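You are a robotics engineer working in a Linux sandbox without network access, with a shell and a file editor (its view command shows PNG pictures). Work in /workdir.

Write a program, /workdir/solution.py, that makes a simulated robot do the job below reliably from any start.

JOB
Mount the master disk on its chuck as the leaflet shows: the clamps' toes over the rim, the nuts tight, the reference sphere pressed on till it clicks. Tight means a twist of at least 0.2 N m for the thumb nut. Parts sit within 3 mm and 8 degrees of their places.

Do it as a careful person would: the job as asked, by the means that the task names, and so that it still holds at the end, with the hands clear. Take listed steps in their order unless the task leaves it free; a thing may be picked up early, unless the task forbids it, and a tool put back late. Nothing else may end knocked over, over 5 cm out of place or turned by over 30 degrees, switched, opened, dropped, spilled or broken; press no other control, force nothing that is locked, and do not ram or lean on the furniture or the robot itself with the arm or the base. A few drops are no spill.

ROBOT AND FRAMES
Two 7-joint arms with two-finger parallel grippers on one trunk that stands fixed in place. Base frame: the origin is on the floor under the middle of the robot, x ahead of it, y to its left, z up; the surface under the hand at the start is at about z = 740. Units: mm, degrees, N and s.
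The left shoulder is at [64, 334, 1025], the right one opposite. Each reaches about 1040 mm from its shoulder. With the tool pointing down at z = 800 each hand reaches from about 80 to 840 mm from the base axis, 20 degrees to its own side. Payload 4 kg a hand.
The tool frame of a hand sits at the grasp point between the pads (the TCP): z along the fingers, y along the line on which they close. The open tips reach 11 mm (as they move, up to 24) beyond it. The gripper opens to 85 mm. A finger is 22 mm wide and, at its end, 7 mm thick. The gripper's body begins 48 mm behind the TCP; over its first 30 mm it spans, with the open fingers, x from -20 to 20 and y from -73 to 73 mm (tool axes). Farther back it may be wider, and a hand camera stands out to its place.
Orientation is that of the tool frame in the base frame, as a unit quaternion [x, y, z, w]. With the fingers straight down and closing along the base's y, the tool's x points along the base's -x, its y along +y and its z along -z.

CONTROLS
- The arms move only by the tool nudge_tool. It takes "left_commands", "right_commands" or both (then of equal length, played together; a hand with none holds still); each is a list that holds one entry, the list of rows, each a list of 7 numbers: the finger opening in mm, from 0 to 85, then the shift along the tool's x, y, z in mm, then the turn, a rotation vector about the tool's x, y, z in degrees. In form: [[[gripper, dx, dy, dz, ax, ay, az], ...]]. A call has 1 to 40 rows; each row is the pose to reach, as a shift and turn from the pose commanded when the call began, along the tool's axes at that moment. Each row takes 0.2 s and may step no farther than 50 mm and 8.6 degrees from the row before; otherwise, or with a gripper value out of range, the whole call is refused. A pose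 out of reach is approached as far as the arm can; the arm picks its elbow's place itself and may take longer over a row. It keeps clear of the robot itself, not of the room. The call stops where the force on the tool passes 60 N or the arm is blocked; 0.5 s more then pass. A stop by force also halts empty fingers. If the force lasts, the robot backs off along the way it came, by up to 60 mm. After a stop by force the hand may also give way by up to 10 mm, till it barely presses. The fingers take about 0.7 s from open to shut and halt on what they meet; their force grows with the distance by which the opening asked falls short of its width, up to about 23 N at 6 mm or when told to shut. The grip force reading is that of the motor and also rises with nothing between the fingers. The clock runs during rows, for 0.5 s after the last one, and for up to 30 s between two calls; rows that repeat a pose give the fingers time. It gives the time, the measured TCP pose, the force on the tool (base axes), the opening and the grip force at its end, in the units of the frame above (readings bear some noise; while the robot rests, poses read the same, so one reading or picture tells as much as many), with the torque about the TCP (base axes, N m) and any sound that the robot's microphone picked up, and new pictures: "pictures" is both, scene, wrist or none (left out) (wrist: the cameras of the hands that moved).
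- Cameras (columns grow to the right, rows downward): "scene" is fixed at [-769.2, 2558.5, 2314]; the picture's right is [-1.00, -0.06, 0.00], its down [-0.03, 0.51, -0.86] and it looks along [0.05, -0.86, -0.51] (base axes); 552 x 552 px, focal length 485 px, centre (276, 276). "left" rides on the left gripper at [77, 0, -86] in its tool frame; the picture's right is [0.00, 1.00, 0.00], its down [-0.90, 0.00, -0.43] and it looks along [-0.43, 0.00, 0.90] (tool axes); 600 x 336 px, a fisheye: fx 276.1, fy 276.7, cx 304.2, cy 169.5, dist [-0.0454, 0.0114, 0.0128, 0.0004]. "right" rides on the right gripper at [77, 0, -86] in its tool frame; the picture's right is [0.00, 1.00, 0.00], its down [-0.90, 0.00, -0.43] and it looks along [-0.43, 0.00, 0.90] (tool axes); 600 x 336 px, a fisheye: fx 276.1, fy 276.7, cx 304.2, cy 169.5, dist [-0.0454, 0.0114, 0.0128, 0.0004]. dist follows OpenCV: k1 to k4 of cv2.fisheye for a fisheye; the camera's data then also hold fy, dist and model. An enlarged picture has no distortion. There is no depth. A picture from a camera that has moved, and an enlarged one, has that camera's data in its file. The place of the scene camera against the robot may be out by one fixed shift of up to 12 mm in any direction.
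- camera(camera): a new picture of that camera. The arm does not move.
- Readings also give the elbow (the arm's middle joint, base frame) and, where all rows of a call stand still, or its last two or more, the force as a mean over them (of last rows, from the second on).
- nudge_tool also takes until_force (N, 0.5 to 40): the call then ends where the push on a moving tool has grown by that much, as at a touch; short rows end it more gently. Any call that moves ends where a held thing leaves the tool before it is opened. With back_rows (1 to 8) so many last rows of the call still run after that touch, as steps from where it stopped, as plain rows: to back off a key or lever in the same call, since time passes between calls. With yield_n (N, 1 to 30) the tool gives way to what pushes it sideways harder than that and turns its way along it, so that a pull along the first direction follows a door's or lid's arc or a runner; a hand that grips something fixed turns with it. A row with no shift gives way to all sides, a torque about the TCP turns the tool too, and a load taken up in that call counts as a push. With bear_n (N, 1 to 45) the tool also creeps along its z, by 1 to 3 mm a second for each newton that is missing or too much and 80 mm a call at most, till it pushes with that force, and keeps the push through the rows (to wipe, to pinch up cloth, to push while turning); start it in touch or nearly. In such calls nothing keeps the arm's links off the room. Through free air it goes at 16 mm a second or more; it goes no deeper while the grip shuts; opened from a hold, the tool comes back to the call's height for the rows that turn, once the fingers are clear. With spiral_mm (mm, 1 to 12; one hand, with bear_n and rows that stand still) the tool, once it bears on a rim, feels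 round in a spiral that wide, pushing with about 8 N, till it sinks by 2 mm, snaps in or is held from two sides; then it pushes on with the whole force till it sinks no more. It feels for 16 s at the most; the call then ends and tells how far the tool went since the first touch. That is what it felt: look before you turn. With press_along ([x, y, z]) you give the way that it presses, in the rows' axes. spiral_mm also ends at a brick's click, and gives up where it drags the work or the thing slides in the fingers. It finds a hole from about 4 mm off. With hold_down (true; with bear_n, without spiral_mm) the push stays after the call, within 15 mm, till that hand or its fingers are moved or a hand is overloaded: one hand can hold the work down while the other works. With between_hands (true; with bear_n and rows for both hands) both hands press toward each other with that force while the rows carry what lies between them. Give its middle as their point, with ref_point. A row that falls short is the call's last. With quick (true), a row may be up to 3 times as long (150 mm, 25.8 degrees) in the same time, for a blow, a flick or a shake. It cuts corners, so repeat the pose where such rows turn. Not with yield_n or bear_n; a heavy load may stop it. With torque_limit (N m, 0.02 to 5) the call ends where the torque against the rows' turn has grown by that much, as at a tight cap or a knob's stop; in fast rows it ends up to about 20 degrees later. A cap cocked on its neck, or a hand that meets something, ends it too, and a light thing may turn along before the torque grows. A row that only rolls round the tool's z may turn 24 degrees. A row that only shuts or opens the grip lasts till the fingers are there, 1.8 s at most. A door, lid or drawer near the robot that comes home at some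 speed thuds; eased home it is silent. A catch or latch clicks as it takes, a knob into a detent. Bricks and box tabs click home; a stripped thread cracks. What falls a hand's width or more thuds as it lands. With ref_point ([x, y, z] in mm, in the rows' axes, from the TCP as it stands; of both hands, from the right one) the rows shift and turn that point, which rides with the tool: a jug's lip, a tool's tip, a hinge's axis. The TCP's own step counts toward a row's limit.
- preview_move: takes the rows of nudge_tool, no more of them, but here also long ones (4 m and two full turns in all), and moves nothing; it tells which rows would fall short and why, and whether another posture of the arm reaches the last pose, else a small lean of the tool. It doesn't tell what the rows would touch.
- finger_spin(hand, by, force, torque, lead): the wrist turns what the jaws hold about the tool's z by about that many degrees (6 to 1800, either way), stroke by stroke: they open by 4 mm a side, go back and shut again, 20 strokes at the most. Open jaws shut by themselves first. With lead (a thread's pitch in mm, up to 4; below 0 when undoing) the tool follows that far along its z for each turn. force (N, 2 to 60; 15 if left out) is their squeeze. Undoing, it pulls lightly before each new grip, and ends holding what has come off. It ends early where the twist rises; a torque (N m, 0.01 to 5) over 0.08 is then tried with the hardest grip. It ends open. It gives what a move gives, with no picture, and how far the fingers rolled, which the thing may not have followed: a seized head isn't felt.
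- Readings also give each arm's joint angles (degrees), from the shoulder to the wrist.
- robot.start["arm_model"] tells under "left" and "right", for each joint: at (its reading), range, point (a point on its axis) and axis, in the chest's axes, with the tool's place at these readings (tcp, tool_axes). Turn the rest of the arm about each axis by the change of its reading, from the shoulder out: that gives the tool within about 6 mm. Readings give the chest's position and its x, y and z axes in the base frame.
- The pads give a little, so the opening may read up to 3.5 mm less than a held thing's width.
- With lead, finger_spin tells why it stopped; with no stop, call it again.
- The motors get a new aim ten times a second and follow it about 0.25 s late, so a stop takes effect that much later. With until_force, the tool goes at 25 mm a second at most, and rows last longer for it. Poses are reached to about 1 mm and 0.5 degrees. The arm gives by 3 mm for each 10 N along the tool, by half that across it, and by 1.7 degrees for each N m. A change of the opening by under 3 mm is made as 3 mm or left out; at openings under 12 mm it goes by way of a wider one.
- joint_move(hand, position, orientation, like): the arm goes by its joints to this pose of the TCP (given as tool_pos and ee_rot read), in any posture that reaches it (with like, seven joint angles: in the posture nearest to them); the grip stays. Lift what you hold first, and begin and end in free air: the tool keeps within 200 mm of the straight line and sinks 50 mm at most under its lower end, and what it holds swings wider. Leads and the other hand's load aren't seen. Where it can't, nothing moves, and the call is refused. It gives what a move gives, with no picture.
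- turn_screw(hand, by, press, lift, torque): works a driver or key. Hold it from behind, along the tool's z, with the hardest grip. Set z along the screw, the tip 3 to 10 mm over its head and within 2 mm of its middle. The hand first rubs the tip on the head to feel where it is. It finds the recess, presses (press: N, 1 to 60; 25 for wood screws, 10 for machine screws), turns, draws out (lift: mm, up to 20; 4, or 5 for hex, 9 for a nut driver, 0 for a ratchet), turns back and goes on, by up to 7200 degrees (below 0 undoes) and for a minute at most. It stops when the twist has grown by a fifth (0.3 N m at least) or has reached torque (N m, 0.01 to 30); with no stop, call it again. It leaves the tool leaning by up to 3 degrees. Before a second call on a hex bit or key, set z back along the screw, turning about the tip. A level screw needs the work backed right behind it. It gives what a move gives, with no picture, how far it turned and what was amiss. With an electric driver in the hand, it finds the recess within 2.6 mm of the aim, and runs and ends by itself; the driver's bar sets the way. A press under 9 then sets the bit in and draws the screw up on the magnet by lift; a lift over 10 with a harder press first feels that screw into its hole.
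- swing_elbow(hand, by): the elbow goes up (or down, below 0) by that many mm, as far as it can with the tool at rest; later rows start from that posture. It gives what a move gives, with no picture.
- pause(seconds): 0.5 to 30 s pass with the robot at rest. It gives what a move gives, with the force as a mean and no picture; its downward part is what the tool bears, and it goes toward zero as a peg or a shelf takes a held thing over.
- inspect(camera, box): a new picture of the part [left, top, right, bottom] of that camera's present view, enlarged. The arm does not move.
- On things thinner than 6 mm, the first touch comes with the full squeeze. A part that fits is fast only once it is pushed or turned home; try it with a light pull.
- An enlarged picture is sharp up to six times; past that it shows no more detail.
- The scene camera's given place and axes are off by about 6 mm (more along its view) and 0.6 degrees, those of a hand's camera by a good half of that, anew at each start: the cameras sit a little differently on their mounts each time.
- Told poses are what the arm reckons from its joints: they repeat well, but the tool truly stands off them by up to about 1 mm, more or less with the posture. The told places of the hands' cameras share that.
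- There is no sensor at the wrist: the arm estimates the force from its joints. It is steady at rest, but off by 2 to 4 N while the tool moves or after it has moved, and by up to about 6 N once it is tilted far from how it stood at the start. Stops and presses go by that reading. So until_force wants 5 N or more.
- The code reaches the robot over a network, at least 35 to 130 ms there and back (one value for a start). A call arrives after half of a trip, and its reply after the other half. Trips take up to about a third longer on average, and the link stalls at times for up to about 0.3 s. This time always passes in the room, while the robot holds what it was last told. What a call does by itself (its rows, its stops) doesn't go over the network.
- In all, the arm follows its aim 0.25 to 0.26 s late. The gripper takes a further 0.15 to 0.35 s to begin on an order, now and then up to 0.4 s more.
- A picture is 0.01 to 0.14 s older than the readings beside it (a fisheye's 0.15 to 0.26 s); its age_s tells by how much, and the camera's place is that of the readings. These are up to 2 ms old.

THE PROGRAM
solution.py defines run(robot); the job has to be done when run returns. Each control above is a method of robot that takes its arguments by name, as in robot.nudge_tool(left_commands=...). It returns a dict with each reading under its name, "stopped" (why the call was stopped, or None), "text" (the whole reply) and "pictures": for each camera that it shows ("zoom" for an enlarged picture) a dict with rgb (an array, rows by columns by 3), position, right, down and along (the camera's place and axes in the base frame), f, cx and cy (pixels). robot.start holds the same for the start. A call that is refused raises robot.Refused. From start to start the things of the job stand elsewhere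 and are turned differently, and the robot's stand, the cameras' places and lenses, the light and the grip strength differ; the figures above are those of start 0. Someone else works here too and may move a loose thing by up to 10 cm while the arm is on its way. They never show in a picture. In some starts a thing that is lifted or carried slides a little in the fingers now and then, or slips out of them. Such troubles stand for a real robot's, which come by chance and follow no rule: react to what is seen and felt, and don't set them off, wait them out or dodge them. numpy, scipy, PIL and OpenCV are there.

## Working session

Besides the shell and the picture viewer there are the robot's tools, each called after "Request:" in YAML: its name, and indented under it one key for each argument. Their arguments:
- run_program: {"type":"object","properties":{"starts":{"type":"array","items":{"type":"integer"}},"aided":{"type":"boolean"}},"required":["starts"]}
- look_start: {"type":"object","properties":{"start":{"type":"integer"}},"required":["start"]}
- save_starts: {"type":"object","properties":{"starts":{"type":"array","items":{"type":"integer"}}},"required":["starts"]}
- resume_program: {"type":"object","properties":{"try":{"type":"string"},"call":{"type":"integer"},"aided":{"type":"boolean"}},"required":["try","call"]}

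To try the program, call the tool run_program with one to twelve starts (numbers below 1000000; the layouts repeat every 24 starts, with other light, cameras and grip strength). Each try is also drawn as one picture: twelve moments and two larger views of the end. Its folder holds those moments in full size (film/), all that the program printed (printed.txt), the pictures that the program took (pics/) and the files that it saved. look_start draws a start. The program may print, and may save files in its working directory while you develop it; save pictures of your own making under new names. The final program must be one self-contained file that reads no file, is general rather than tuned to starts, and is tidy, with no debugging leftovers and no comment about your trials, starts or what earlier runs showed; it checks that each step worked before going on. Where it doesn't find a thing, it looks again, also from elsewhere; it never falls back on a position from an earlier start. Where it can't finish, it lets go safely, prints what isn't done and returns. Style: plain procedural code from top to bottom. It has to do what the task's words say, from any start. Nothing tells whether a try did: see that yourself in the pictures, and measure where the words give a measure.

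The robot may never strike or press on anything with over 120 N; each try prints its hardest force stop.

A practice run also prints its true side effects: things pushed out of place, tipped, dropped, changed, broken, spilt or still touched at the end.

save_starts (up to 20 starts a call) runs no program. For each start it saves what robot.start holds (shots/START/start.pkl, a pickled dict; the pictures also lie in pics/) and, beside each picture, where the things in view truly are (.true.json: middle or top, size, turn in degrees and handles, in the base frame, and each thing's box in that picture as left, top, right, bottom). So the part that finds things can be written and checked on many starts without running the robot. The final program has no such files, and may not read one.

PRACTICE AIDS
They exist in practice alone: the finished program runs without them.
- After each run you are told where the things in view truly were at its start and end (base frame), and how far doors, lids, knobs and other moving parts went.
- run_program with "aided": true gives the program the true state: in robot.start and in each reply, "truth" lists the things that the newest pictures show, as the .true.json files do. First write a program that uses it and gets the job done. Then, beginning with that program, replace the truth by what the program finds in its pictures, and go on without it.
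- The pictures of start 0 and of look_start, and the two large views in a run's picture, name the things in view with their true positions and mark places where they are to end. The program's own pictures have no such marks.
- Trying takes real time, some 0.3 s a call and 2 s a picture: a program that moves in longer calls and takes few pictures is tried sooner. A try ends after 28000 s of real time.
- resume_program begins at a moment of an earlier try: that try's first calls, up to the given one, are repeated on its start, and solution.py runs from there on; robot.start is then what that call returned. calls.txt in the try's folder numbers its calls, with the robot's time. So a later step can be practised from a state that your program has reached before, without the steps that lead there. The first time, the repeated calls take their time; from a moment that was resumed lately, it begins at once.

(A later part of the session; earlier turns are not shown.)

```bash
cd /workdir; ls; ls src dev; wc -l src/*.py; cat b.sh; cat src/a_models.py
```

```text
__pycache__
b.sh
dev
ex1.py
lg.sh
lib0.py
montage.py
pics
runs
shots
solution.py
src
start0
summ.py
summ.txt
dev:
c1.py
c2.py
c3.py
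c4.py
c5.py
c6.py
c7.py
c8.py
cal.pkl
cal0.pkl
core.py
ed.py
g1.py
h1.py
lay.py
m1.py
m2.py
m3.py
m4.py
m5.py
m6.py
m7.py
m8.py
n1.py
n2.py
n3.py
ov.py
pf.py
s1.py
s2.py
s3.py
s4.py
viz.py
x1.py

src:
a_models.py
b_vision.py
c_arm.py
d_survey.py
e_pick.py
f_mount.py
g_run.py
t_dev.py
t_hand.py
t_run1.py
t_survey.py
t_tq.py
  202 src/a_models.py
  137 src/b_vision.py
  154 src/c_arm.py
  188 src/d_survey.py
  220 src/e_pick.py
  130 src/f_mount.py
   48 src/g_run.py
   91 src/t_dev.py
   23 src/t_hand.py
   16 src/t_run1.py
   24 src/t_survey.py
   18 src/t_tq.py
 1251 total
#!/bin/bash
# b.sh [run call [experiment file]]
cd /workdir
cat src/[a-r]_*.py src/t_dev.py > solution.py
if [ -n "$1" ]; then echo "RESUME='/workdir/runs/$1/ck_$2.z'" >> solution.py; else echo "RESUME=None" >> solution.py; fi
[ -n "$3" ] && cat $3 >> solution.py
python3 -m py_compile solution.py
"""Mounts the master disk on its chuck in the leaflet's order: three rests on the pins, the disk on
the rests, three toe clamps on the studs, three thumb nuts, and the reference sphere on the hub.

The right hand does the work. Parts are found by their colour in a survey of the bench, and measured
by fitting the edges of their shapes to enlarged pictures. Poses are 4 x 4 matrices in the base
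frame; a part's origin is the middle of its bore at its foot. Units: mm, degrees, N.
"""
from functools import lru_cache

import cv2
import numpy as np
from scipy.spatial import ConvexHull, KDTree
from scipy.spatial.transform import Rotation

BENCH = 740.0                            # nominal height of the bench
SHOULDER = np.array([60.0, -333.0, 1025.0])
WRIST = 310.0                            # from the TCP back to the middle of the wrist
REACH = (265.0, 718.0)                   # comfortable distances of the wrist from the shoulder
AREA = (250, 930, -860, -50)             # x and y limits of the search
CELL = 2.0                               # side of a cell of the survey maps
WORK_BOX = [164, 20, 444, 300]           # the part of the hand's picture that holds grip and goal
TIGHT, FIRM, LEAST = 0.3, 0.45, 0.23     # a nut's twist in N m: to stand, at most, and if the fingers slip first
STROKE = 112.0                           # one turning stroke on a nut
inv = np.linalg.inv


class Setback(Exception):
    """A step didn't work."""


# ---------------------------------------------------------------- geometry

def frame(xyz=(0, 0, 0), turn=(0, 0, 0)):
    pose = np.eye(4)
    pose[:3, :3] = Rotation.from_rotvec(turn, degrees=True).as_matrix()
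    pose[:3, 3] = xyz
    return pose


def spin(angle):
    return frame(turn=(0, 0, angle))


def apply(pose, points):
    return np.asarray(points, float) @ pose[:3, :3].T + pose[:3, 3]


def turn_of(pose):
    return Rotation.from_matrix(pose[:3, :3]).as_rotvec(degrees=True)


def heading(vector):
    return np.degrees(np.arctan2(vector[1], vector[0]))


def lean(pose):
    """Angle between a pose's z axis and the vertical."""
    return np.degrees(np.arccos(np.clip(pose[2, 2], -1, 1)))


def at(pose, xyz):
    """The same orientation at another place."""
    out = pose.copy()
    out[:3, 3] = xyz
    return out


def raised(pose, by):
    return frame((0, 0, by)) @ pose


def downward(xyz, yaw, pitch=0.0):
    """Tool pose with the fingers down. At yaw 0 the camera is on the robot's side; a positive pitch
    lowers the camera's side."""
    return frame(xyz, (0, 0, yaw)) @ frame(turn=(0, 180 - pitch, 0))


# ---------------------------------------------------------------- shapes

def ring(radius, z, n=32):
    a = np.arange(n) * 2 * np.pi / n
    radius *= 1 + (np.pi / n) ** 2 / 3
    return np.c_[radius * np.cos(a), radius * np.sin(a), np.full(n, float(z))]


def turned(*profile, n=32):
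    return np.vstack([ring(radius, z, n) for radius, z in profile])


def prism(section, half_width):
    return np.array([(x, y, z) for x, z in section for y in (-half_width, half_width)], float)


def block(xs, ys, zs):
    return np.array([(x, y, z) for x in xs for y in ys for z in zs], float)


def shape(solids, marks=(), step=1.0):
    """A shape made of convex solids (their corner points) and of flat outlines that are dark inside.
    Each edge sample holds: point, direction, both faces' normals, is a crease, is a mark, weight."""
    samples, planes = [], []

    def add_edge(a, b, normal_1, normal_2, crease, mark):
        length = np.linalg.norm(b - a)
        count = max(1, round(length / step))
        for t in (np.arange(count) + 0.5) / count:
            samples.append([*(a + t * (b - a)), *((b - a) / length), *normal_1, *normal_2,
                            crease, mark, min(1, length / count / step)])

    for corners in solids:
        hull = ConvexHull(corners)
        planes.append(np.unique(hull.equations.round(5), axis=0))
        normals = hull.equations[:, :3]
        for i, (facet, neighbours) in enumerate(zip(hull.simplices, hull.neighbors)):
            for k, j in enumerate(neighbours):
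                cosine = normals[i] @ normals[j]
                if j > i and cosine < 0.99999:
                    add_edge(*corners[np.delete(facet, k)], normals[i], normals[j], cosine < 0.85, False)
    for outline in marks:
        for a, b in zip(outline, np.roll(outline, -1, 0)):
            add_edge(a, b, (0, 0, 1), (0, 0, 1), True, True)
    return {"edges": np.array(samples), "planes": planes, "solids": solids, "corners": np.vstack(solids)}


PINS = [spin(60 + 120 * k) @ frame((65.5, 0, 15)) for k in range(3)]
STUDS = [spin(120 * k) @ frame((81, 0, 15)) for k in range(3)]
# The leaflet's steps: each part with its seat in the plate's frame.
STEPS = [*(("rest", pin) for pin in PINS), ("disk", frame((0, 0, 29))), *(("clamp", stud) for stud in STUDS),
         *(("nut", raised(stud, 27)) for stud in STUDS), ("sphere", frame((0, 0, 56)))]


def plate_shape():
    solids = [turned((100, 0), (99.1, 15), n=64)]
    rail = ((10.4, 0), (10.4, 2.5), (11.7, 5), (14.4, 5), (14.4, 0))
    for pin, stud in zip(PINS, STUDS):
        solids.append(apply(pin, turned((3.95, 0), (3.95, 7.5), (2.65, 9), n=16)))
        solids.append(apply(stud, turned((2.95, 0), (2.95, 34), (1.95, 35), n=16)))
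        for side in (1, -1):
            solids.append(apply(stud, [(x, side * y, z) for x in (-9, 9) for y, z in rail]))
    grooves = [ring(r + 0.55 * side, 15.3, 60)[::side] for r in (19.95, 39.9) for side in (1, -1)]
    return shape(solids, grooves, step=1.5)


def finger_tips_shape():
    """The ends of the open fingers in the tool frame: only their outline as the hand's camera sees it."""
    corner = [(6 + 5 * np.cos(a), 7.2 + 5 * np.sin(a)) for a in np.radians(np.linspace(0, 90, 5))] + [(11, -12)]
    tips = shape([np.array([(flip * x, side * y, z) for x, z in corner for flip in (1, -1) for y in (42.75, 49.35)])
                  for side in (1, -1)], step=0.7)
    x, y, z = tips["edges"][:, :3].T
    return dict(tips, edges=tips["edges"][(z > -11.9) & ((x < 3) | (z > 7.3)) & ((x < 8.5) | (abs(y) > 42.8))])


def ball(radius, z):
    return turned(*[(radius * np.cos(a), z + radius * np.sin(a)) for a in np.radians(range(-80, 81, 16))], n=20)


SHAPES = {
    "fingers": finger_tips_shape(),
    "leaflet": shape([prism([(0, 0), (1, 0), (141, 265), (142, 265)], 210)], step=6),
    "plate": plate_shape(),
    "rest": shape([turned((10.7, 0), (10.85, 14)), turned((4.85, 14), (4.85, 16.6), (2.1, 24), n=20)]),
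    "disk": shape([turned((60, 0), (60, 4.4), (59.7, 5), n=64), turned((14.9, 5), (14.9, 25.8), (14, 27)),
                   turned((3.9, 27), (3.9, 33), (2.85, 35), n=20)]),
    "clamp": shape([prism([(-10.9, 0), (10.9, 0), (10.9, 26.8), (-10.9, 26.8)], 9.75),
                    prism([(-10.9, 19), (-27.7, 19), (-27.7, 22), (-22.8, 26.8), (-10.9, 26.8)], 8)],
                   [ring(3.55, 26.8, 20)]),
    "nut": shape([turned((12.8, 5.2), (12.45, 15)), turned((8, 0), (8, 5.2), n=24)], [ring(3.2, 15, 20)]),
    "sphere": shape([turned((11, 0), (11, 14), (4, 19)), turned((4, 19), (4, 30), n=20), ball(8, 30)]),
}

# For each part: width in the grip, height of the finger tips over its foot, and how far over its seat
# its foot meets the pin, stud or cones.
PARTS = {
    "rest": {"width": 22, "tips": 3.0, "entry": 9},
    "disk": {"width": 30, "tips": 8.5, "entry": 10},
    "clamp": {"width": 20, "tips": 8.5, "entry": 35, "ends": (-28, 11)},
    "nut": {"width": 26, "tips": 4.0, "entry": 8},
    "sphere": {"width": 22, "tips": 5.5, "entry": 8, "ends": (-7.5, 31)},
}
# The sphere as it lies on the bench, with the ball toward x.
ON_SIDE = frame((-6.5, 0, 13.26), (0, 100, 0))


def finger_reach(gap):
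    """How far the finger tips stand out beyond the TCP."""
    return 24.3 - 13.3 * (gap / 85) ** 2


@lru_cache
def fingers_shape(gap):
    tip, y = finger_reach(gap), gap / 2
    pad = block((-11.5, 11.5), (y - 0.3, y + 7.3), (tip - 38, tip + 1))
    back = block((-10, 10), (y + 7, y + 13), (tip - 45, tip - 6))
    links = np.vstack([block((-14, 14), (y, y + 31), (tip - 41,)), block((-20, 20), (8, 71), (-75, -95))])
    return shape([solid * (1, side, 1) for solid in (pad, back, links) for side in (1, -1)], step=50)


HAND = shape([block((-20, 20), (-43, 43), (-100, -48)), turned((38, -98), (38, -300), n=12),
              block((-56, -20), (-18, 18), (-127, -82)), block((30, 82), (-48, 48), (-177, -128)),
              prism([(38, -125), (38, -112), (65, -88), (87, -78), (103, -110), (80, -125)], 17)], step=50)
```

```bash
cd /workdir; cat src/b_vision.py src/c_arm.py
```

```text
# ---------------------------------------------------------------- measuring in pictures
# A view is a picture's data, with "tool" (the tool's pose), "eye" (the camera's pose) and "covers"
# (shapes and poses of what hides other things in it).

def project(view, points):
    x, y, z = np.moveaxis((points - view["eye"][:3, 3]) @ view["eye"][:3, :3], -1, 0)
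    if view.get("model") == "fisheye":
        r = np.hypot(x, y)
        angle = np.arctan2(r, z)
        scale = angle * np.polyval([*view["dist"][::-1], 1], angle ** 2) / np.maximum(r, 1e-9)
    else:
        scale = 1 / np.maximum(z, 1e-3)
    return np.stack([view["cx"] + view["f"] * x * scale,
                     view["cy"] + view.get("fy", view["f"]) * y * scale], -1) - 0.5


def sample(image, pixels):
    pixels = np.clip(pixels, -9, 9999).astype(np.float32)
    return cv2.remap(image, pixels[..., 0], pixels[..., 1], cv2.INTER_LINEAR, borderMode=cv2.BORDER_REPLICATE)


def hidden(points, eye, thing):
    """Which points the thing's solids hide from the eye (all in the thing's frame)."""
    out = np.zeros(len(points), bool)
    for planes in thing["planes"]:
        start = points @ planes[:, :3].T + planes[:, 3] + 0.12
        slope = (eye - points) @ planes[:, :3].T
        t = -start / np.where(abs(slope) < 1e-9, 1e-9, slope)
        out |= np.where(slope < 0, t, 0).max(1).clip(0) < np.where(slope >= 0, t, 1).min(1).clip(None, 1)
    return out


def visible_edges(view, kind, pose, covers=()):
    """The edge samples that show in the view, with their pixels and their normals in the picture."""
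    edges, eye = SHAPES[kind]["edges"], view["eye"][:3, 3]
    own_eye = apply(inv(pose), eye)
    front_1 = ((own_eye - edges[:, :3]) * edges[:, 6:9]).sum(1) > 0
    front_2 = ((own_eye - edges[:, :3]) * edges[:, 9:12]).sum(1) > 0
    edges = edges[(front_1 != front_2) | (front_1 & (edges[:, 12] > 0))]
    pixels = project(view, apply(pose, edges[:, :3]))
    edges = edges[((pixels > 5) & (pixels < np.array(view["rgb"].shape[1::-1]) - 6)).all(1)]
    for thing, place in [(SHAPES[kind], pose), *view["covers"], *covers]:
        edges = edges[~hidden(apply(inv(place) @ pose, edges[:, :3]), apply(inv(place), eye), thing)]
    pixels = project(view, apply(pose, edges[:, :3]))
    along = project(view, apply(pose, edges[:, :3] + 0.1 * edges[:, 3:6])) - pixels
    along /= np.linalg.norm(along, axis=1, keepdims=True) + 1e-12
    return edges, pixels, np.c_[-along[:, 1], along[:, 0]]


def tones(view, blur):
    """The picture blurred, on a scale on which dark and bright edges count alike."""
    key = ("tones", blur)
    if key not in view:
        rgb = view["rgb"].astype(np.float32)
        view[key] = np.sqrt(cv2.GaussianBlur(rgb * (130 / max(np.percentile(rgb, 70), 40)), (0, 0), blur) + 8)
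    return view[key]


def match_edges(view, kind, pose, reach, covers=()):
    """Seeks the picture's edge across each visible edge sample, within reach pixels.
    Gives the samples' points, the pixels found, the normals, the weights and the weights' possible sum."""
    edges, pixels, normals = visible_edges(view, kind, pose, covers)
    if len(edges) == 0:
        return edges[:, :3], pixels, normals, np.zeros(0), 0.0
    steps = np.arange(-reach - 2, reach + 2.01, 0.5)
    across = pixels[:, None] + steps[:, None] * normals[:, None]
    along = normals[:, None, ::-1] * (-1, 1)
    profile = np.mean([sample(tones(view, 0.8), across + k * along) for k in range(-2, 3)], 0)
    slope = profile[:, 4:] - profile[:, :-4]
    strength = np.where(edges[:, 13:14] > 0, 1.7 * slope.mean(2).clip(0), np.linalg.norm(slope, axis=2))
    peaks = (strength[:, 1:-1] >= strength[:, :-2]) & (strength[:, 1:-1] > strength[:, 2:])
    best = (peaks * np.sqrt(strength[:, 1:-1]) * np.exp(-0.5 * (steps[3:-3] / reach) ** 2)).argmax(1)
    before, top, after = (strength[np.arange(len(best)), best + k] for k in range(3))
    offset = steps[best + 3] + 0.25 * ((before - after) / np.minimum(before - 2 * top + after, -1e-9)).clip(-1, 1)
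    weights = peaks.any(1) * edges[:, 14] * ((top - 0.2) / 0.5).clip(0, 1)
    return edges[:, :3], pixels + offset[:, None] * normals, normals, weights, edges[:, 14].sum()


def misfit(view, pose, matches):
    points, pixels, normals = matches[:3]
    return ((project(view, apply(pose, points)) - pixels) * normals).sum(1)


def adjust(errors, weights, x, spread, scale):
    """Robust least squares on errors(x), with a prior of the given spread about x = 0."""
    error = errors(x)
    slopes = np.array([(errors(x + 1e-3 * e) - error) / 1e-3 for e in np.eye(len(x))]).T
    prior, step = np.diag(1 / np.square(spread)), np.zeros(len(x))
    for _ in range(5):
        left = error + slopes @ step
        w = weights / (1 + (left / scale) ** 2) ** 2 / (4 * scale) ** 2
        step -= np.linalg.solve(slopes.T @ (slopes * w[:, None]) + prior, slopes.T @ (w * left) + prior @ (x + step))
    return x + step


def refine(view, kind, guess, spread, covers=(), axes=np.eye(3), reaches=(8, 5, 3, 2, 2)):
    """Fits a shape's pose to the view. spread tells how far it may shift along and turn about the axes.
    Gives the pose and its support: the share of its visible edges that the picture bears out."""
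    def pose(x):
        return at(frame(turn=axes @ x[3:]) @ guess, guess[:3, 3] + axes @ x[:3])

    x = np.zeros(6)
    for reach in reaches:
        matches = match_edges(view, kind, pose(x), reach, covers)
        if matches[4] < 20:
            return guess, 0.0
        x = adjust(lambda y: misfit(view, pose(y), matches), matches[3], x, spread, 0.35 * reach)
    return pose(x), float(matches[3] @ (abs(misfit(view, pose(x), matches)) < 1.2) / matches[4])


def search(view, kind, guesses, span, step, covers=(), axes=np.eye(3)):
    """Slides each guessed pose along the first two axes; gives each one's best place, the best first."""
    grid = np.arange(-span, span + 0.01, step)
    shifts = np.array([(a, b, 0) for a in grid for b in grid]) @ axes.T
    pixel = np.linalg.norm(guesses[0][:3, 3] - view["eye"][:3, 3]) / view["f"]
    blur = round(max(1.0, 0.45 * step / pixel), 1)
    dy, dx = np.gradient(tones(view, blur) * (2.5 * blur), axis=(0, 1))
    tensor = np.dstack([(dx * dx).sum(2), (dy * dy).sum(2), 2 * (dx * dy).sum(2)])
    tensor /= (tensor[..., 0] + tensor[..., 1] + 1.0)[..., None]
    found = []
    for guess in guesses:
        edges, _, normals = visible_edges(view, kind, guess, covers)
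        if len(edges) < 10:
            continue
        some = slice(None, None, 1 + len(edges) // 500)
        (nx, ny), weights = normals[some].T, edges[some, 14]
        t = sample(tensor, project(view, apply(guess, edges[some, :3]) + shifts[:, None]))
        scores = ((t[..., 0] - t[..., 1]) * (nx * nx - ny * ny) + 2 * t[..., 2] * nx * ny) @ weights
        found.append((scores.max() / np.sqrt(weights.sum() * len(weights)), frame(shifts[scores.argmax()]) @ guess))
    return [pose for _, pose in sorted(found, key=lambda entry: -entry[0])]


def best_fit(view, kind, guesses, spread, **options):
    fits = [refine(view, kind, guess, spread, **options) for guess in guesses]
    return max(fits, key=lambda fit: fit[1], default=(None, 0.0))


# ---------------------------------------------------------------- the arm
# The state s holds the robot, its last reply, the camera's mount and what is known of the parts.

def call(s, control, **arguments):
    try:
        s["reply"] = getattr(s["robot"], control)(**arguments)
    except s["robot"].Refused as refusal:
        raise Setback(f"a call was refused: {refusal}") from refusal
    s["heard"] += s["reply"].get("heard") or ""
    return s["reply"]


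def tool_pose(s, hand="right"):
    reply = s["reply"]
    return frame(reply[hand + "_tool_pos"], Rotation.from_quat(reply[hand + "_ee_rot"]).as_rotvec(degrees=True))


def opening(s):
    return s["reply"]["right_finger_gap"]


def bearing(point):
    return heading(np.asarray(point)[:2] - SHOULDER[:2])


def overreach(tool):
    """How far a tool pose takes the wrist out of its comfortable reach."""
    distance = np.linalg.norm(apply(tool, (0, 0, -WRIST)) - SHOULDER)
    return max(0, REACH[0] - distance, distance - REACH[1])


def yaw_of(pose, near=None):
    """A tool pose's yaw, counted on through the wrist's range: within half a turn of the middle of that."""
    near = bearing(pose[:3, 3]) + 175 if near is None else near
    return near + (heading(pose[:3, 1]) - 90 - near + 180) % 360 - 180


def present_yaw(s):
    pose = tool_pose(s)
    return yaw_of(pose, bearing(pose[:3, 3]) + 180 + s["reply"]["right_joint angles"][6])


def follow(s, path, **options):
    """Moves the tool from where it is through these poses. Gives the reason of a stop, or None."""
    origin = tool_pose(s)
    for first in range(0, len(path), 20):
        steps = [inv(origin) @ pose for pose in path[first:first + 20]]
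        rows = [[s["gap"], *step[:3, 3].tolist(), *turn_of(step).tolist()] for step in steps]
        stopped = call(s, "nudge_tool", right_commands=[rows], **options)["stopped"]
        if stopped:
            return stopped
        origin = origin @ steps[-1]
    return None


def move(s, goal, step=35.0, yaw=None, **options):
    """Moves the tool in a straight line, in rows of at most step mm. Without a yaw it turns the short way."""
    start, yaw_0 = tool_pose(s), present_yaw(s)
    yaw_1 = yaw_of(goal, yaw_0 if yaw is None else yaw)
    shift = goal[:3, 3] - start[:3, 3]
    tilt = turn_of(inv(spin(-yaw_0) @ start) @ spin(-yaw_1) @ goal)
    count = int(np.ceil(max(1, np.linalg.norm(shift) / step, (abs(yaw_1 - yaw_0) + np.linalg.norm(tilt)) / 7.5)))
    return follow(s, [at(spin(t * (yaw_1 - yaw_0)) @ start @ frame(turn=t * tilt), start[:3, 3] + t * shift)
                      for t in np.arange(1, count + 1) / count], **options)


def go(s, goal, **options):
    """A move through free air, which has to arrive."""
    stopped = move(s, goal, **options)
    off = inv(goal) @ tool_pose(s)
    if not stopped and (np.linalg.norm(off[:3, 3]) > 3 or np.linalg.norm(turn_of(off)) > 2):
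        stopped = move(s, goal)
        off = inv(goal) @ tool_pose(s)
    if stopped or np.linalg.norm(off[:3, 3]) > 6 or np.linalg.norm(turn_of(off)) > 4:
        raise Setback(f"a move didn't arrive: {stopped or 'out of reach'}")


def settle(s, goal):
    """Goes to a pose, and corrects what friction in the joints leaves of the move. Small moves overshoot."""
    go(s, goal, step=10)
    for _ in range(2):
        pose = tool_pose(s)
        if np.linalg.norm((goal - pose)[:2, 3]) > 0.5:
            go(s, at(goal, 0.6 * pose[:3, 3] + 0.4 * goal[:3, 3]))


def lower(s, goal, force):
    """Lowers the tool toward a pose with at most this force, up to three times. Gives the height that is left."""
    for _ in range(3):
        pose = tool_pose(s)
        move(s, raised(goal, -3), step=max(1.5, (pose - goal)[2, 3] / 15), until_force=force)
        left = (tool_pose(s) - goal)[2, 3]
        if left < 2:
            break
    return left


def set_gap(s, gap):
    s["gap"] = float(gap)
    call(s, "nudge_tool", right_commands=[[[s["gap"], 0, 0, 0, 0, 0, 0]] * 3])


def lowest_point(s, pose):
    """Height of the lowest point of the fingers and what they hold, with the tool at this pose."""
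    reach = finger_reach(opening(s))
    heights = apply(pose, [(-11, 0, reach), (11, 0, reach)])[:, 2]
    if s["held"]:
        heights = np.r_[heights, apply(pose @ s["grip"], SHAPES[s["held"]]["corners"])[:, 2]]
    return heights.min()


def above(s, pose):
    """The pose, lifted till the tool passes over everything on the bench."""
    return raised(pose, max(0, s["bench"] + s["clear"] - lowest_point(s, pose)))


def rise(s):
    pose = tool_pose(s)
    if above(s, pose)[2, 3] > pose[2, 3] + 3:
        go(s, above(s, pose), step=12)


def travel(s, goal):
    """Goes to a pose over the things on the bench. Near the leaflet the hand only moves straight in
    and out, and the wrist turns at a distance from it."""
    rise(s)
    start, end, yaw = tool_pose(s), above(s, goal), yaw_of(goal)
    limit = np.inf if s["leaflet"] is None else s["leaflet"][0, 3] - 30
    if np.linalg.norm((end - start)[:2, 3]) > 25 or abs(yaw - present_yaw(s)) > 10:
        if start[0, 3] > limit:
            go(s, at(start, (limit, *start[1:3, 3])))
        if end[0, 3] > limit:
            go(s, at(end, (limit, *end[1:3, 3])), yaw=yaw)
    go(s, end, yaw=yaw)
    if end[2, 3] > goal[2, 3]:
        go(s, goal, step=15)


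def look(s, box=WORK_BOX):
    """A view from the resting hand: enlarged, or the whole picture without a box."""
    call(s, "pause", seconds=0.5)
    robot, tool = s["robot"], tool_pose(s)
    picture = robot.inspect(camera="right", box=box)["pictures"]["zoom"] if box else \
        robot.camera(camera="right")["pictures"]["right"]
    return dict(picture, tool=tool, eye=tool @ s["mount"], covers=[(fingers_shape(round(opening(s))), tool)])


def viewpoint(s, point, distance, yaw, pitch=0.0):
    """Tool pose that has the point in the upper part of the picture, clear of the fingers."""
    pose = downward((0, 0, 0), yaw, pitch)
    eye = pose @ s["mount"] @ frame(turn=(13, 0, 0))
    return at(pose, point - distance * eye[:3, 2] - eye[:3, 3])
```

```bash
cd /workdir; cat src/d_survey.py src/e_pick.py
```

```text
# ---------------------------------------------------------------- finding the things

def survey(s, shift=0.0):
    """Takes whole pictures of the bench from six places."""
    set_gap(s, 85)
    s["survey"] = []
    for x, y, pitch in ((390, -600, 0), (540, -600, 5), (660, -600, 18),
                        (660, -330, 18), (540, -330, 5), (410, -330, 0)):
        place = (x, y + shift, BENCH + 310)
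        travel(s, downward(place, bearing(place) + 20, pitch))
        s["survey"].append(look(s, None))


def colours(view):
    """How much each pixel has each part's colour, and how much it differs from the bare bench (0 to 1)."""
    rgb = cv2.GaussianBlur(view["rgb"].astype(np.float32), (0, 0), 0.8)
    height, width = rgb.shape[:2]
    bench = np.median(rgb[:height // 2, width // 5:-width // 5], (0, 1))
    logs = np.log(rgb / bench + 0.1)
    red, blue, light = logs[..., 0] - logs[..., 1], logs[..., 2] - logs[..., 1], logs.max(2)
    glare = ((rgb[..., :2].min(2) - 235) / 10).clip(0, 1)
    gold = np.maximum(((-blue - 0.12) / 0.2).clip(0, 1) * ((0.6 - red) / 0.2).clip(0, 1), glare)
    maps = {"plate": ((blue - red - 0.02) / 0.08).clip(0, 1) * ((light + 0.6) / 0.2).clip(0, 1),
            "rest": ((-light - 0.25) / 0.35).clip(0, 1) * ((0.9 - abs(blue - red)) / 0.3).clip(0, 1),
            "disk": gold, "nut": gold,
            "clamp": ((blue - red - 0.55) / 0.35).clip(0, 1),
            "sphere": ((red - 0.3) / 0.3).clip(0, 1)}
    rough = np.linalg.norm(np.gradient(logs, axis=(0, 1)), axis=0).max(2)
    maps["clutter"] = np.max([*maps.values(), ((rough - 0.04) / 0.06).clip(0, 1)], 0)
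    return {name: values.astype(np.float32) for name, values in maps.items()}


def cells():
    """The bench points that the maps' cells stand for."""
    return np.stack(np.meshgrid(np.arange(AREA[0], AREA[1], CELL), np.arange(AREA[2], AREA[3], CELL), indexing="ij"), -1)


def bench_maps(s, height):
    """Maps of the colours in a level plane. A cell counts only as far as all pictures agree on it,
    which leaves out the drawings on the leaflet."""
    points = np.dstack([cells(), np.full(cells().shape[:2], height)])
    maps, seen = {}, 0
    for view in s["survey"]:
        view["eye"] = view["tool"] @ s["mount"]
        pixels = project(view, points)
        shown = (pixels[..., 1] > 1) & (pixels[..., 1] < view["cy"] + 20) & \
            (np.linalg.norm(pixels - (view["cx"], view["cy"]), axis=2) < 0.98 * view["f"])
        seen = seen + shown
        for name, values in colours(view).items():
            maps[name] = np.minimum(maps.get(name, 1), np.where(shown, sample(values, pixels), 1))
    return {name: (values * (seen >= 2)).astype(np.float32) for name, values in maps.items()}


def candidates(s, kind):
    """Places where the survey shows a free-standing blot of the part's colour and size, the likeliest first."""
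    def mean_over(values, inner, outer):
        radius = np.hypot(*np.mgrid[-outer:outer + 1:CELL, -outer:outer + 1:CELL])
        kernel = ((radius >= inner) & (radius <= outer)).astype(np.float32)
        return cv2.filter2D(values, -1, kernel / kernel.sum(), borderType=cv2.BORDER_CONSTANT)

    core, halo = {"plate": (96, 110), "disk": (58, 66), "clamp": (10, 26), "nut": (10, 20)}.get(kind, (8, 18))
    around = s["maps"]["clutter" if kind == "rest" else kind]
    fill = mean_over(s["maps"][kind], 0, core) - mean_over(around, halo, halo + 10)
    grid, places = cells(), []
    while fill.max() > 0.25 and len(places) < 6:
        places.append(grid[np.unravel_index(fill.argmax(), fill.shape)])
        fill[np.linalg.norm(grid - places[-1], axis=2) < halo + 6] = 0
    return places


def wipe(s, where):
    for values in s["maps"].values():
        values[where] = 0


def map_loose_things(s):
    """Makes the maps of what lies on the bench, without the plate and the leaflet."""
    s["maps"] = bench_maps(s, s["bench"] + 10)
    wipe(s, np.linalg.norm(cells() - s["plate"][:2, 3], axis=2) < 108)
    if s["leaflet"] is not None:
        x, y = np.moveaxis((cells() - s["leaflet"][:2, 3]) @ s["leaflet"][:2, :2], -1, 0)
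        wipe(s, (x > -8) & (abs(y) < 215))


def find_leaflet(s):
    """The pose of the leaflet, which leans back behind the plate, or None."""
    x, y = s["plate"][:2, 3]
    guesses = [frame((x + dx, y + dy, s["bench"])) for dx in (140, 220) for dy in range(-240, 241, 80)]
    fits = []
    for view in s["survey"][2:4]:
        view["eye"] = view["tool"] @ s["mount"]
        fits.append(best_fit(view, "leaflet", search(view, "leaflet", guesses, 42, 3)[:4], (8, 8, 0.1, 0.1, 0.3, 3)))
    pose, support = max(fits, key=lambda fit: fit[1])
    return pose if support > 0.55 else None


def fit_plate(s, view, centre, covers=()):
    """The plate's pose from a rough centre, in any of its three like turns, and its support."""
    guesses = [frame((*centre, s["bench"] + dz)) for dz in range(-16, 17, 4)]
    round_fit, _ = best_fit(view, "plate", search(view, "plate", guesses, 30, 2.5, covers)[:2],
                            (9, 9, 9, 0.5, 0.5, 0.01), covers=covers, reaches=(10, 6, 4, 2))
    if round_fit is None:
        return None, 0.0
    turns = search(view, "plate", [round_fit @ spin(a) for a in np.arange(0, 120, 1.5)], 0, 1.5, covers)
    return best_fit(view, "plate", turns[:2], (3, 3, 3, 0.5, 0.5, 2), covers=covers, reaches=(4, 3, 2, 2))


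def match_fingers(view):
    """The edges of the open fingers in a view, or None where they don't stand out."""
    view, axes = dict(view, covers=[]), view["eye"][:3, :3]
    guesses = [frame(depth * axes[:, 2]) @ view["tool"] for depth in range(-18, 19, 3)]
    pose, support = best_fit(view, "fingers", search(view, "fingers", guesses, 15, 0.8, axes=axes)[:3],
                             (4, 4, 4, 0.3, 0.3, 0.3))
    return match_edges(view, "fingers", pose, 2) if support > 0.8 else None


def calibrate(s, centre):
    """Looks at the plate from all round, and solves for its pose and the camera's true mount, from
    the plate and the finger tips together. Gives False where there is no plate."""
    sights, fingers = [], []
    for turn, distance, pitch in ((25, 240, 20), (115, 280, 0), (205, 240, 0), (295, 250, 0)):
        point = np.r_[centre, BENCH + 15]
        travel(s, viewpoint(s, point, distance, bearing(point) + turn, pitch))
        view = look(s, [154, 0, 454, 290])
        pose, support = fit_plate(s, view, centre)
        if support > 0.6:
            sights.append((view, pose, match_edges(view, "plate", pose, 2)))
            centre = pose[:2, 3]
        elif not sights:
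            return False
        matches = match_fingers(view)
        if matches:
            fingers.append((view, matches))
    if len(sights) < 3 or not fingers:
        return False
    first = frame((*centre, BENCH), (0, 0, heading(sights[0][1][:3, 0])))
    likes = [spin(120 * round(heading((inv(first) @ pose)[:3, 0]) / 120)) for _, pose, _ in sights]

    def unpack(x):
        mount, *arm_errors = [frame(part[:3], part[3:]) for part in x[4:].reshape(-1, 6)]
        return frame(x[:3]) @ first @ spin(x[3]), mount @ s["mount"], arm_errors

    def errors(x):
        plate, mount, arm_errors = unpack(x)
        return np.concatenate([misfit(dict(view, eye=view["tool"] @ off @ mount), plate @ like, matches)
                               for (view, _, matches), like, off in zip(sights, likes, arm_errors)] +
                              [misfit(dict(view, eye=mount), np.eye(4), matches) for view, matches in fingers])

    spread = np.r_[9, 9, 9, 3, 5, 5, 5, 0.6, 0.6, 0.6, np.tile([0.25] * 3 + [0.08] * 3, len(sights))]
    x, weights = np.zeros(len(spread)), np.concatenate([entry[-1][3] for entry in sights + fingers])
    for scale in (30, 10, 3, 1, 0.6, 0.6):
        x = adjust(errors, weights, x, spread, scale)
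    if np.median(abs(errors(x))) > 0.7:
        return False
    s["plate"], s["mount"], _ = unpack(x)
    s["bench"] = s["plate"][2, 3]
    return True


def begin(robot):
    """The state at the start, with the camera's mount as it is told."""
    s = {"robot": robot, "reply": robot.start, "gap": 85.0, "bench": BENCH, "plate": None, "leaflet": None,
         "clear": 74.0, "held": None, "grip": None, "lie": None, "mounted": [], "heard": ""}
    told = robot.start["pictures"]["right"]
    axes = Rotation.from_matrix(np.c_[told["right"], told["down"], told["along"]])
    s["mount"] = inv(tool_pose(s)) @ frame(told["position"], axes.as_rotvec(degrees=True))
    return s


def park_left_hand(s):
    pose = tool_pose(s, "left")
    shift = apply(inv(pose), (420, 260, BENCH + 330))
    rows = [[85.0, *(shift * k / 12).tolist(), 0, 0, 0] for k in range(1, 13)]
    call(s, "nudge_tool", left_commands=[rows])


def find_plate(s):
    for shift in (0, 60):
        survey(s, shift)
        s["maps"] = bench_maps(s, BENCH + 15)
        for centre in candidates(s, "plate")[:3]:
            if calibrate(s, centre):
                s["leaflet"] = find_leaflet(s)
                map_loose_things(s)
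                return
    raise Setback("the chuck plate isn't to be seen")


# ---------------------------------------------------------------- picking up

def mounted_shapes(s):
    return [(SHAPES[kind], s["plate"] @ seat) for kind, seat in s["mounted"]]


def leaflet_points(s):
    if s["leaflet"] is None:
        return np.zeros((0, 3))
    return apply(s["leaflet"], [(0.53 * z, y, z) for z in range(0, 266, 5) for y in range(-210, 211, 6)])


def obstacles(s, own=None):
    """Points on everything that the hand must not touch. own is the outline of what it is to take."""
    spots = cells()[s["maps"]["clutter"] > 0.5]
    if own is not None:
        spots = spots[KDTree(own[:, :2]).query(spots)[0] > 9]
    points = [np.c_[spots, np.full(len(spots), s["bench"] + height)] for height in (8, 27)]
    points += [apply(pose, thing["edges"][::3, :3]) for thing, pose in [(SHAPES["plate"], s["plate"]), *mounted_shapes(s)]]
    return np.vstack([*points, leaflet_points(s)])


def clearance(tool, gap, points):
    """How far the hand at this pose stays from the points."""
    local = apply(inv(tool), points)
    local = local[np.linalg.norm(local[:, :2], axis=1) < 125]
    return min((local @ planes[:, :3].T + planes[:, 3]).max(1).min(initial=50)
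               for planes in fingers_shape(gap)["planes"] + HAND["planes"])


def rating(tool, gap, points):
    """Rates a tool pose by its clearance, and by how well the arm and the wrist reach it. 0 is the best."""
    turn, room = yaw_of(tool) - bearing(tool[:3, 3]), clearance(tool, gap, points)
    return min(room - 8, 0) + 2 * min(room - 1, 0) - 1.5 * max(overreach(tool), overreach(raised(tool, 65))) - \
        3 * (not 15 < turn < 335) - 0.004 * abs(turn - 50)


def is_round(kind, lie):
    return kind != "clamp" and lean(lie) < 1


def grasp(spot, yaw, pitch, width):
    """Tool pose that has the shut finger tips down to a spot. Leaning pads have their lower corner on it."""
    tool = downward((0, 0, 0), yaw, pitch)
    off_centre = np.clip(pitch / 5, -6, 6)
    height = 5 + (6 - abs(off_centre)) * abs(np.sin(np.radians(pitch)))
    return spot @ at(tool, (0, 0, height) - apply(tool, (off_centre, 0, finger_reach(width) - 5)))


def standing_grasp(kind, place):
    """Tool pose that takes a lying part so that a swing of the wrist stands it up."""
    return grasp(place @ frame((10, 0, 3.2)), 180, 45, PARTS[kind]["width"])


def holding_pose(kind, grip, seat):
    """Tool pose that has a part on a seat. A round part is turned as suits the wrist."""
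    tool = seat @ inv(grip)
    if kind == "clamp":
        return tool
    turn = 180 + STROKE / 2 if kind == "nut" else 50
    return seat @ spin(bearing(seat[:3, 3]) + turn - yaw_of(tool)) @ inv(grip)


def seat_rating(s, kind, grip, seat):
    """Rates a grip by how well the hand can mount the part with it."""
    seat = s["plate"] @ seat
    tools = [holding_pose(kind, grip, seat)]
    if kind == "nut":
        tools.append(seat @ spin(-STROKE) @ inv(seat) @ tools[0])
    return min(rating(tool, 40, leaflet_points(s)) for tool in tools)


def plan_grasp(s, kind, place, lie, seat):
    """The best way to take a part. Its "lie" tells how the part has to be set down next, or is None if
    it can be mounted in this grip."""
    part, points = PARTS[kind], obstacles(s, apply(place @ lie, SHAPES[kind]["edges"][:, :3]))
    grips = [(0, yaw, part["width"]) for yaw in range(0, 360, 15 if is_round(kind, lie) else 180)]
    if not is_round(kind, lie):
        grips += [(np.mean(part["ends"]), yaw, np.ptp(part["ends"])) for yaw in (90, 270)]
    plans, tips = [], part["tips"] if lean(lie) < 1 else 3.0
    for middle, yaw, width in grips:
        for pitch in (0, 10, -10, 18, -18, 28, -28, 40, -40, -50):
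            for lift in (0, 6) if kind == "clamp" else (0,):
                tool = grasp(place @ frame((middle, 0, tips + lift)), yaw, pitch, width)
                if overreach(tool) > 25:
                    continue
                score = rating(tool, width + 10, points) - abs(pitch) / 6 - lift / 2 - 4 * (width != part["width"])
                plans.append({"tool": tool, "width": width, "lie": lie, "score": score - 7})
                if lean(lie) < 1 and width == part["width"] and abs(pitch) < 20:
                    score += seat_rating(s, kind, inv(tool) @ place, seat)
                    plans.append({"tool": tool, "width": width, "lie": None, "score": score})
    tool = standing_grasp(kind, place)
    if lean(lie) > 1 and abs(yaw_of(tool) - bearing(place[:3, 3]) - 90) < 30 and place[0, 3] > 400:
        plans.append({"tool": tool, "width": part["width"], "lie": np.eye(4), "score": rating(tool, 40, points)})
    if not plans:
        raise Setback(f"the {kind} is out of reach")
    return max(plans, key=lambda plan: plan["score"])


def fit_loose(s, view, kind, spot):
    """Finds a part on the bench near a spot. Gives its place (a pose on the bench), the way it lies
    in that (a pose in the place) and the fit's support."""
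    lies = [np.eye(4), ON_SIDE] if kind == "sphere" else [np.eye(4)]
    covers = [(SHAPES["plate"], s["plate"]), *mounted_shapes(s)]
    best = (None, None, 0.0)
    for lie in lies:
        heights = (0, 4, 8) if kind == "disk" else (0,)
        guesses = [frame((*spot[:2], s["bench"] + height), (0, 0, yaw)) @ lie
                   for height in heights for yaw in range(0, 360, 360 if is_round(kind, lie) else 10)]
        spread = (4, 4, 4, 6, 6, 0.01) if kind == "disk" else (4, 4, 0.4, 0.3, 0.3, 0.01 if is_round(kind, lie) else 8)
        pose, support = best_fit(view, kind, search(view, kind, guesses, 20, 1.25, covers)[:3], spread, covers=covers,
                                 reaches=(20, 14, 8, 5, 3, 2, 2) if kind == "disk" else (6, 4, 3, 2, 2))
        if support > best[2]:
            best = (pose @ inv(lie), lie, support)
    return best


def hover(s, point, pitches=(0, 12, 24, 36, 45)):
    """Points the hand at a point from above, leaning no more than it has to."""
    points, poses = leaflet_points(s), []
    for pitch in pitches:
        for turn in (50, 20, 90, 310):
            pose = downward(point, bearing(point) + turn, pitch)
            poses.append(pose @ frame((0, 0, (above(s, pose) - pose)[2, 3] / pose[2, 2])))
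    travel(s, max(poses, key=lambda pose: min(clearance(pose, 50, points), 15) - overreach(pose)))


def find_part(s, kind, seat, known):
    """Finds a loose part and a way to take it, looking afresh where it isn't at the expected place."""
    refuted = []
    for attempt in range(6):
        found = []
        for spot in known + candidates(s, kind):
            if any(np.linalg.norm(spot - other) < 15 for other in refuted):
                continue
            hover(s, np.r_[spot, s["bench"] + 10])
            place, lie, support = fit_loose(s, look(s), kind, spot)
            if support < 0.55:
                refuted.append(spot)
                break
            found.append((place, lie, plan_grasp(s, kind, place, lie, seat)))
            if found[-1][2]["score"] > -22:
                break
        if found:
            return max(found, key=lambda entry: entry[2]["score"])
        if attempt == 3:
            refuted = []
        survey(s, (40, -40, 0)[attempt % 3])
        map_loose_things(s)
    raise Setback(f"no {kind} is to be seen")


def pick(s, kind, place, lie, plan):
    """Takes a part as planned, after a last look from close by, and lifts it."""
    travel(s, above(s, plan["tool"]))
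    seen, seen_lie, support = fit_loose(s, look(s), kind, place[:3, 3])
    if is_round(kind, lie) and seen is not None:
        seen = seen @ spin(heading(place[:3, 0]) - heading(seen[:3, 0]))
    if support < 0.55 or lean(seen_lie) != lean(lie) or np.linalg.norm((inv(place) @ seen - np.eye(4))[:3] * (30, 30, 30, 1)) > 8:
        raise Setback(f"the {kind} isn't where it was")
    tool, pose = seen @ inv(place) @ plan["tool"], seen @ lie
    set_gap(s, plan["width"] + 10)
    go(s, raised(tool, 30), step=15)
    if lower(s, raised(tool, 3), 10) > 0:
        raise Setback(f"the fingers met something above the {kind}")
    set_gap(s, 0)
    if not -4.5 < opening(s) - plan["width"] < 2:
        set_gap(s, plan["width"] + 10)
        raise Setback(f"the fingers didn't close on the {kind}")
    s["held"], s["grip"], s["lie"] = kind, inv(tool_pose(s)) @ pose, lie if plan["lie"] is None else plan["lie"]
    s["grip"][1, 3] = (inv(tool) @ pose)[1, 3]
    wipe(s, KDTree(apply(pose, SHAPES[kind]["edges"][:, :3])[:, :2]).query(cells(), distance_upper_bound=15)[0] < 12)
    rise(s)


def free_place(s):
    """The place on the bench that leaves most room to set the held part down and to take it again."""
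    kind, lie, points = s["held"], s["lie"], obstacles(s)
    spots = np.array([(x, y) for x in range(420, 641, 20) for y in range(-700, -199, 20)])
    room = KDTree(points[:, :2]).query(spots)[0] - (45 if kind == "disk" else 0)
    merits = np.minimum(room, 100) - np.linalg.norm(spots - (500, -560), axis=1) / 10
    options = []
    for i in np.argsort(-merits)[:30:3]:
        for turn in range(0, 360, 45) if is_round(kind, lie) and lean(s["grip"]) > 135 else (-90, -75, -105):
            place = frame((*spots[i], s["bench"]), (0, 0, bearing(spots[i]) + turn))
            tools = [place @ lie @ inv(s["grip"])] + ([standing_grasp(kind, place)] if lean(lie) > 1 else [])
            options.append((min(rating(tool, 60, points) for tool in tools) + merits[i] / 10, place))
    return max(options, key=lambda option: option[0])[1]


def let_go(s):
    s["held"] = None
    set_gap(s, opening(s) + 12)
    rise(s)


def set_down(s):
    """Sets the held part down at a free place, and gives that."""
    place = free_place(s)
    goal = place @ s["lie"] @ inv(s["grip"])
    travel(s, raised(goal, 12))
    lower(s, goal, 6)
    let_go(s)
    return place


def fetch(s, kind, seat):
    """Ends with a part in a grip that can mount it. A part that lies on its side, or that the hand
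    reaches badly, is first moved to a free place and stood up there."""
    known = []
    for _ in range(6):
        set_gap(s, 50)
        place, lie, plan = find_part(s, kind, seat, known)
        pick(s, kind, place, lie, plan)
        if plan["lie"] is None:
            return
        known = [set_down(s)[:2, 3]]
    raise Setback(f"the {kind} can't be taken upright")
```

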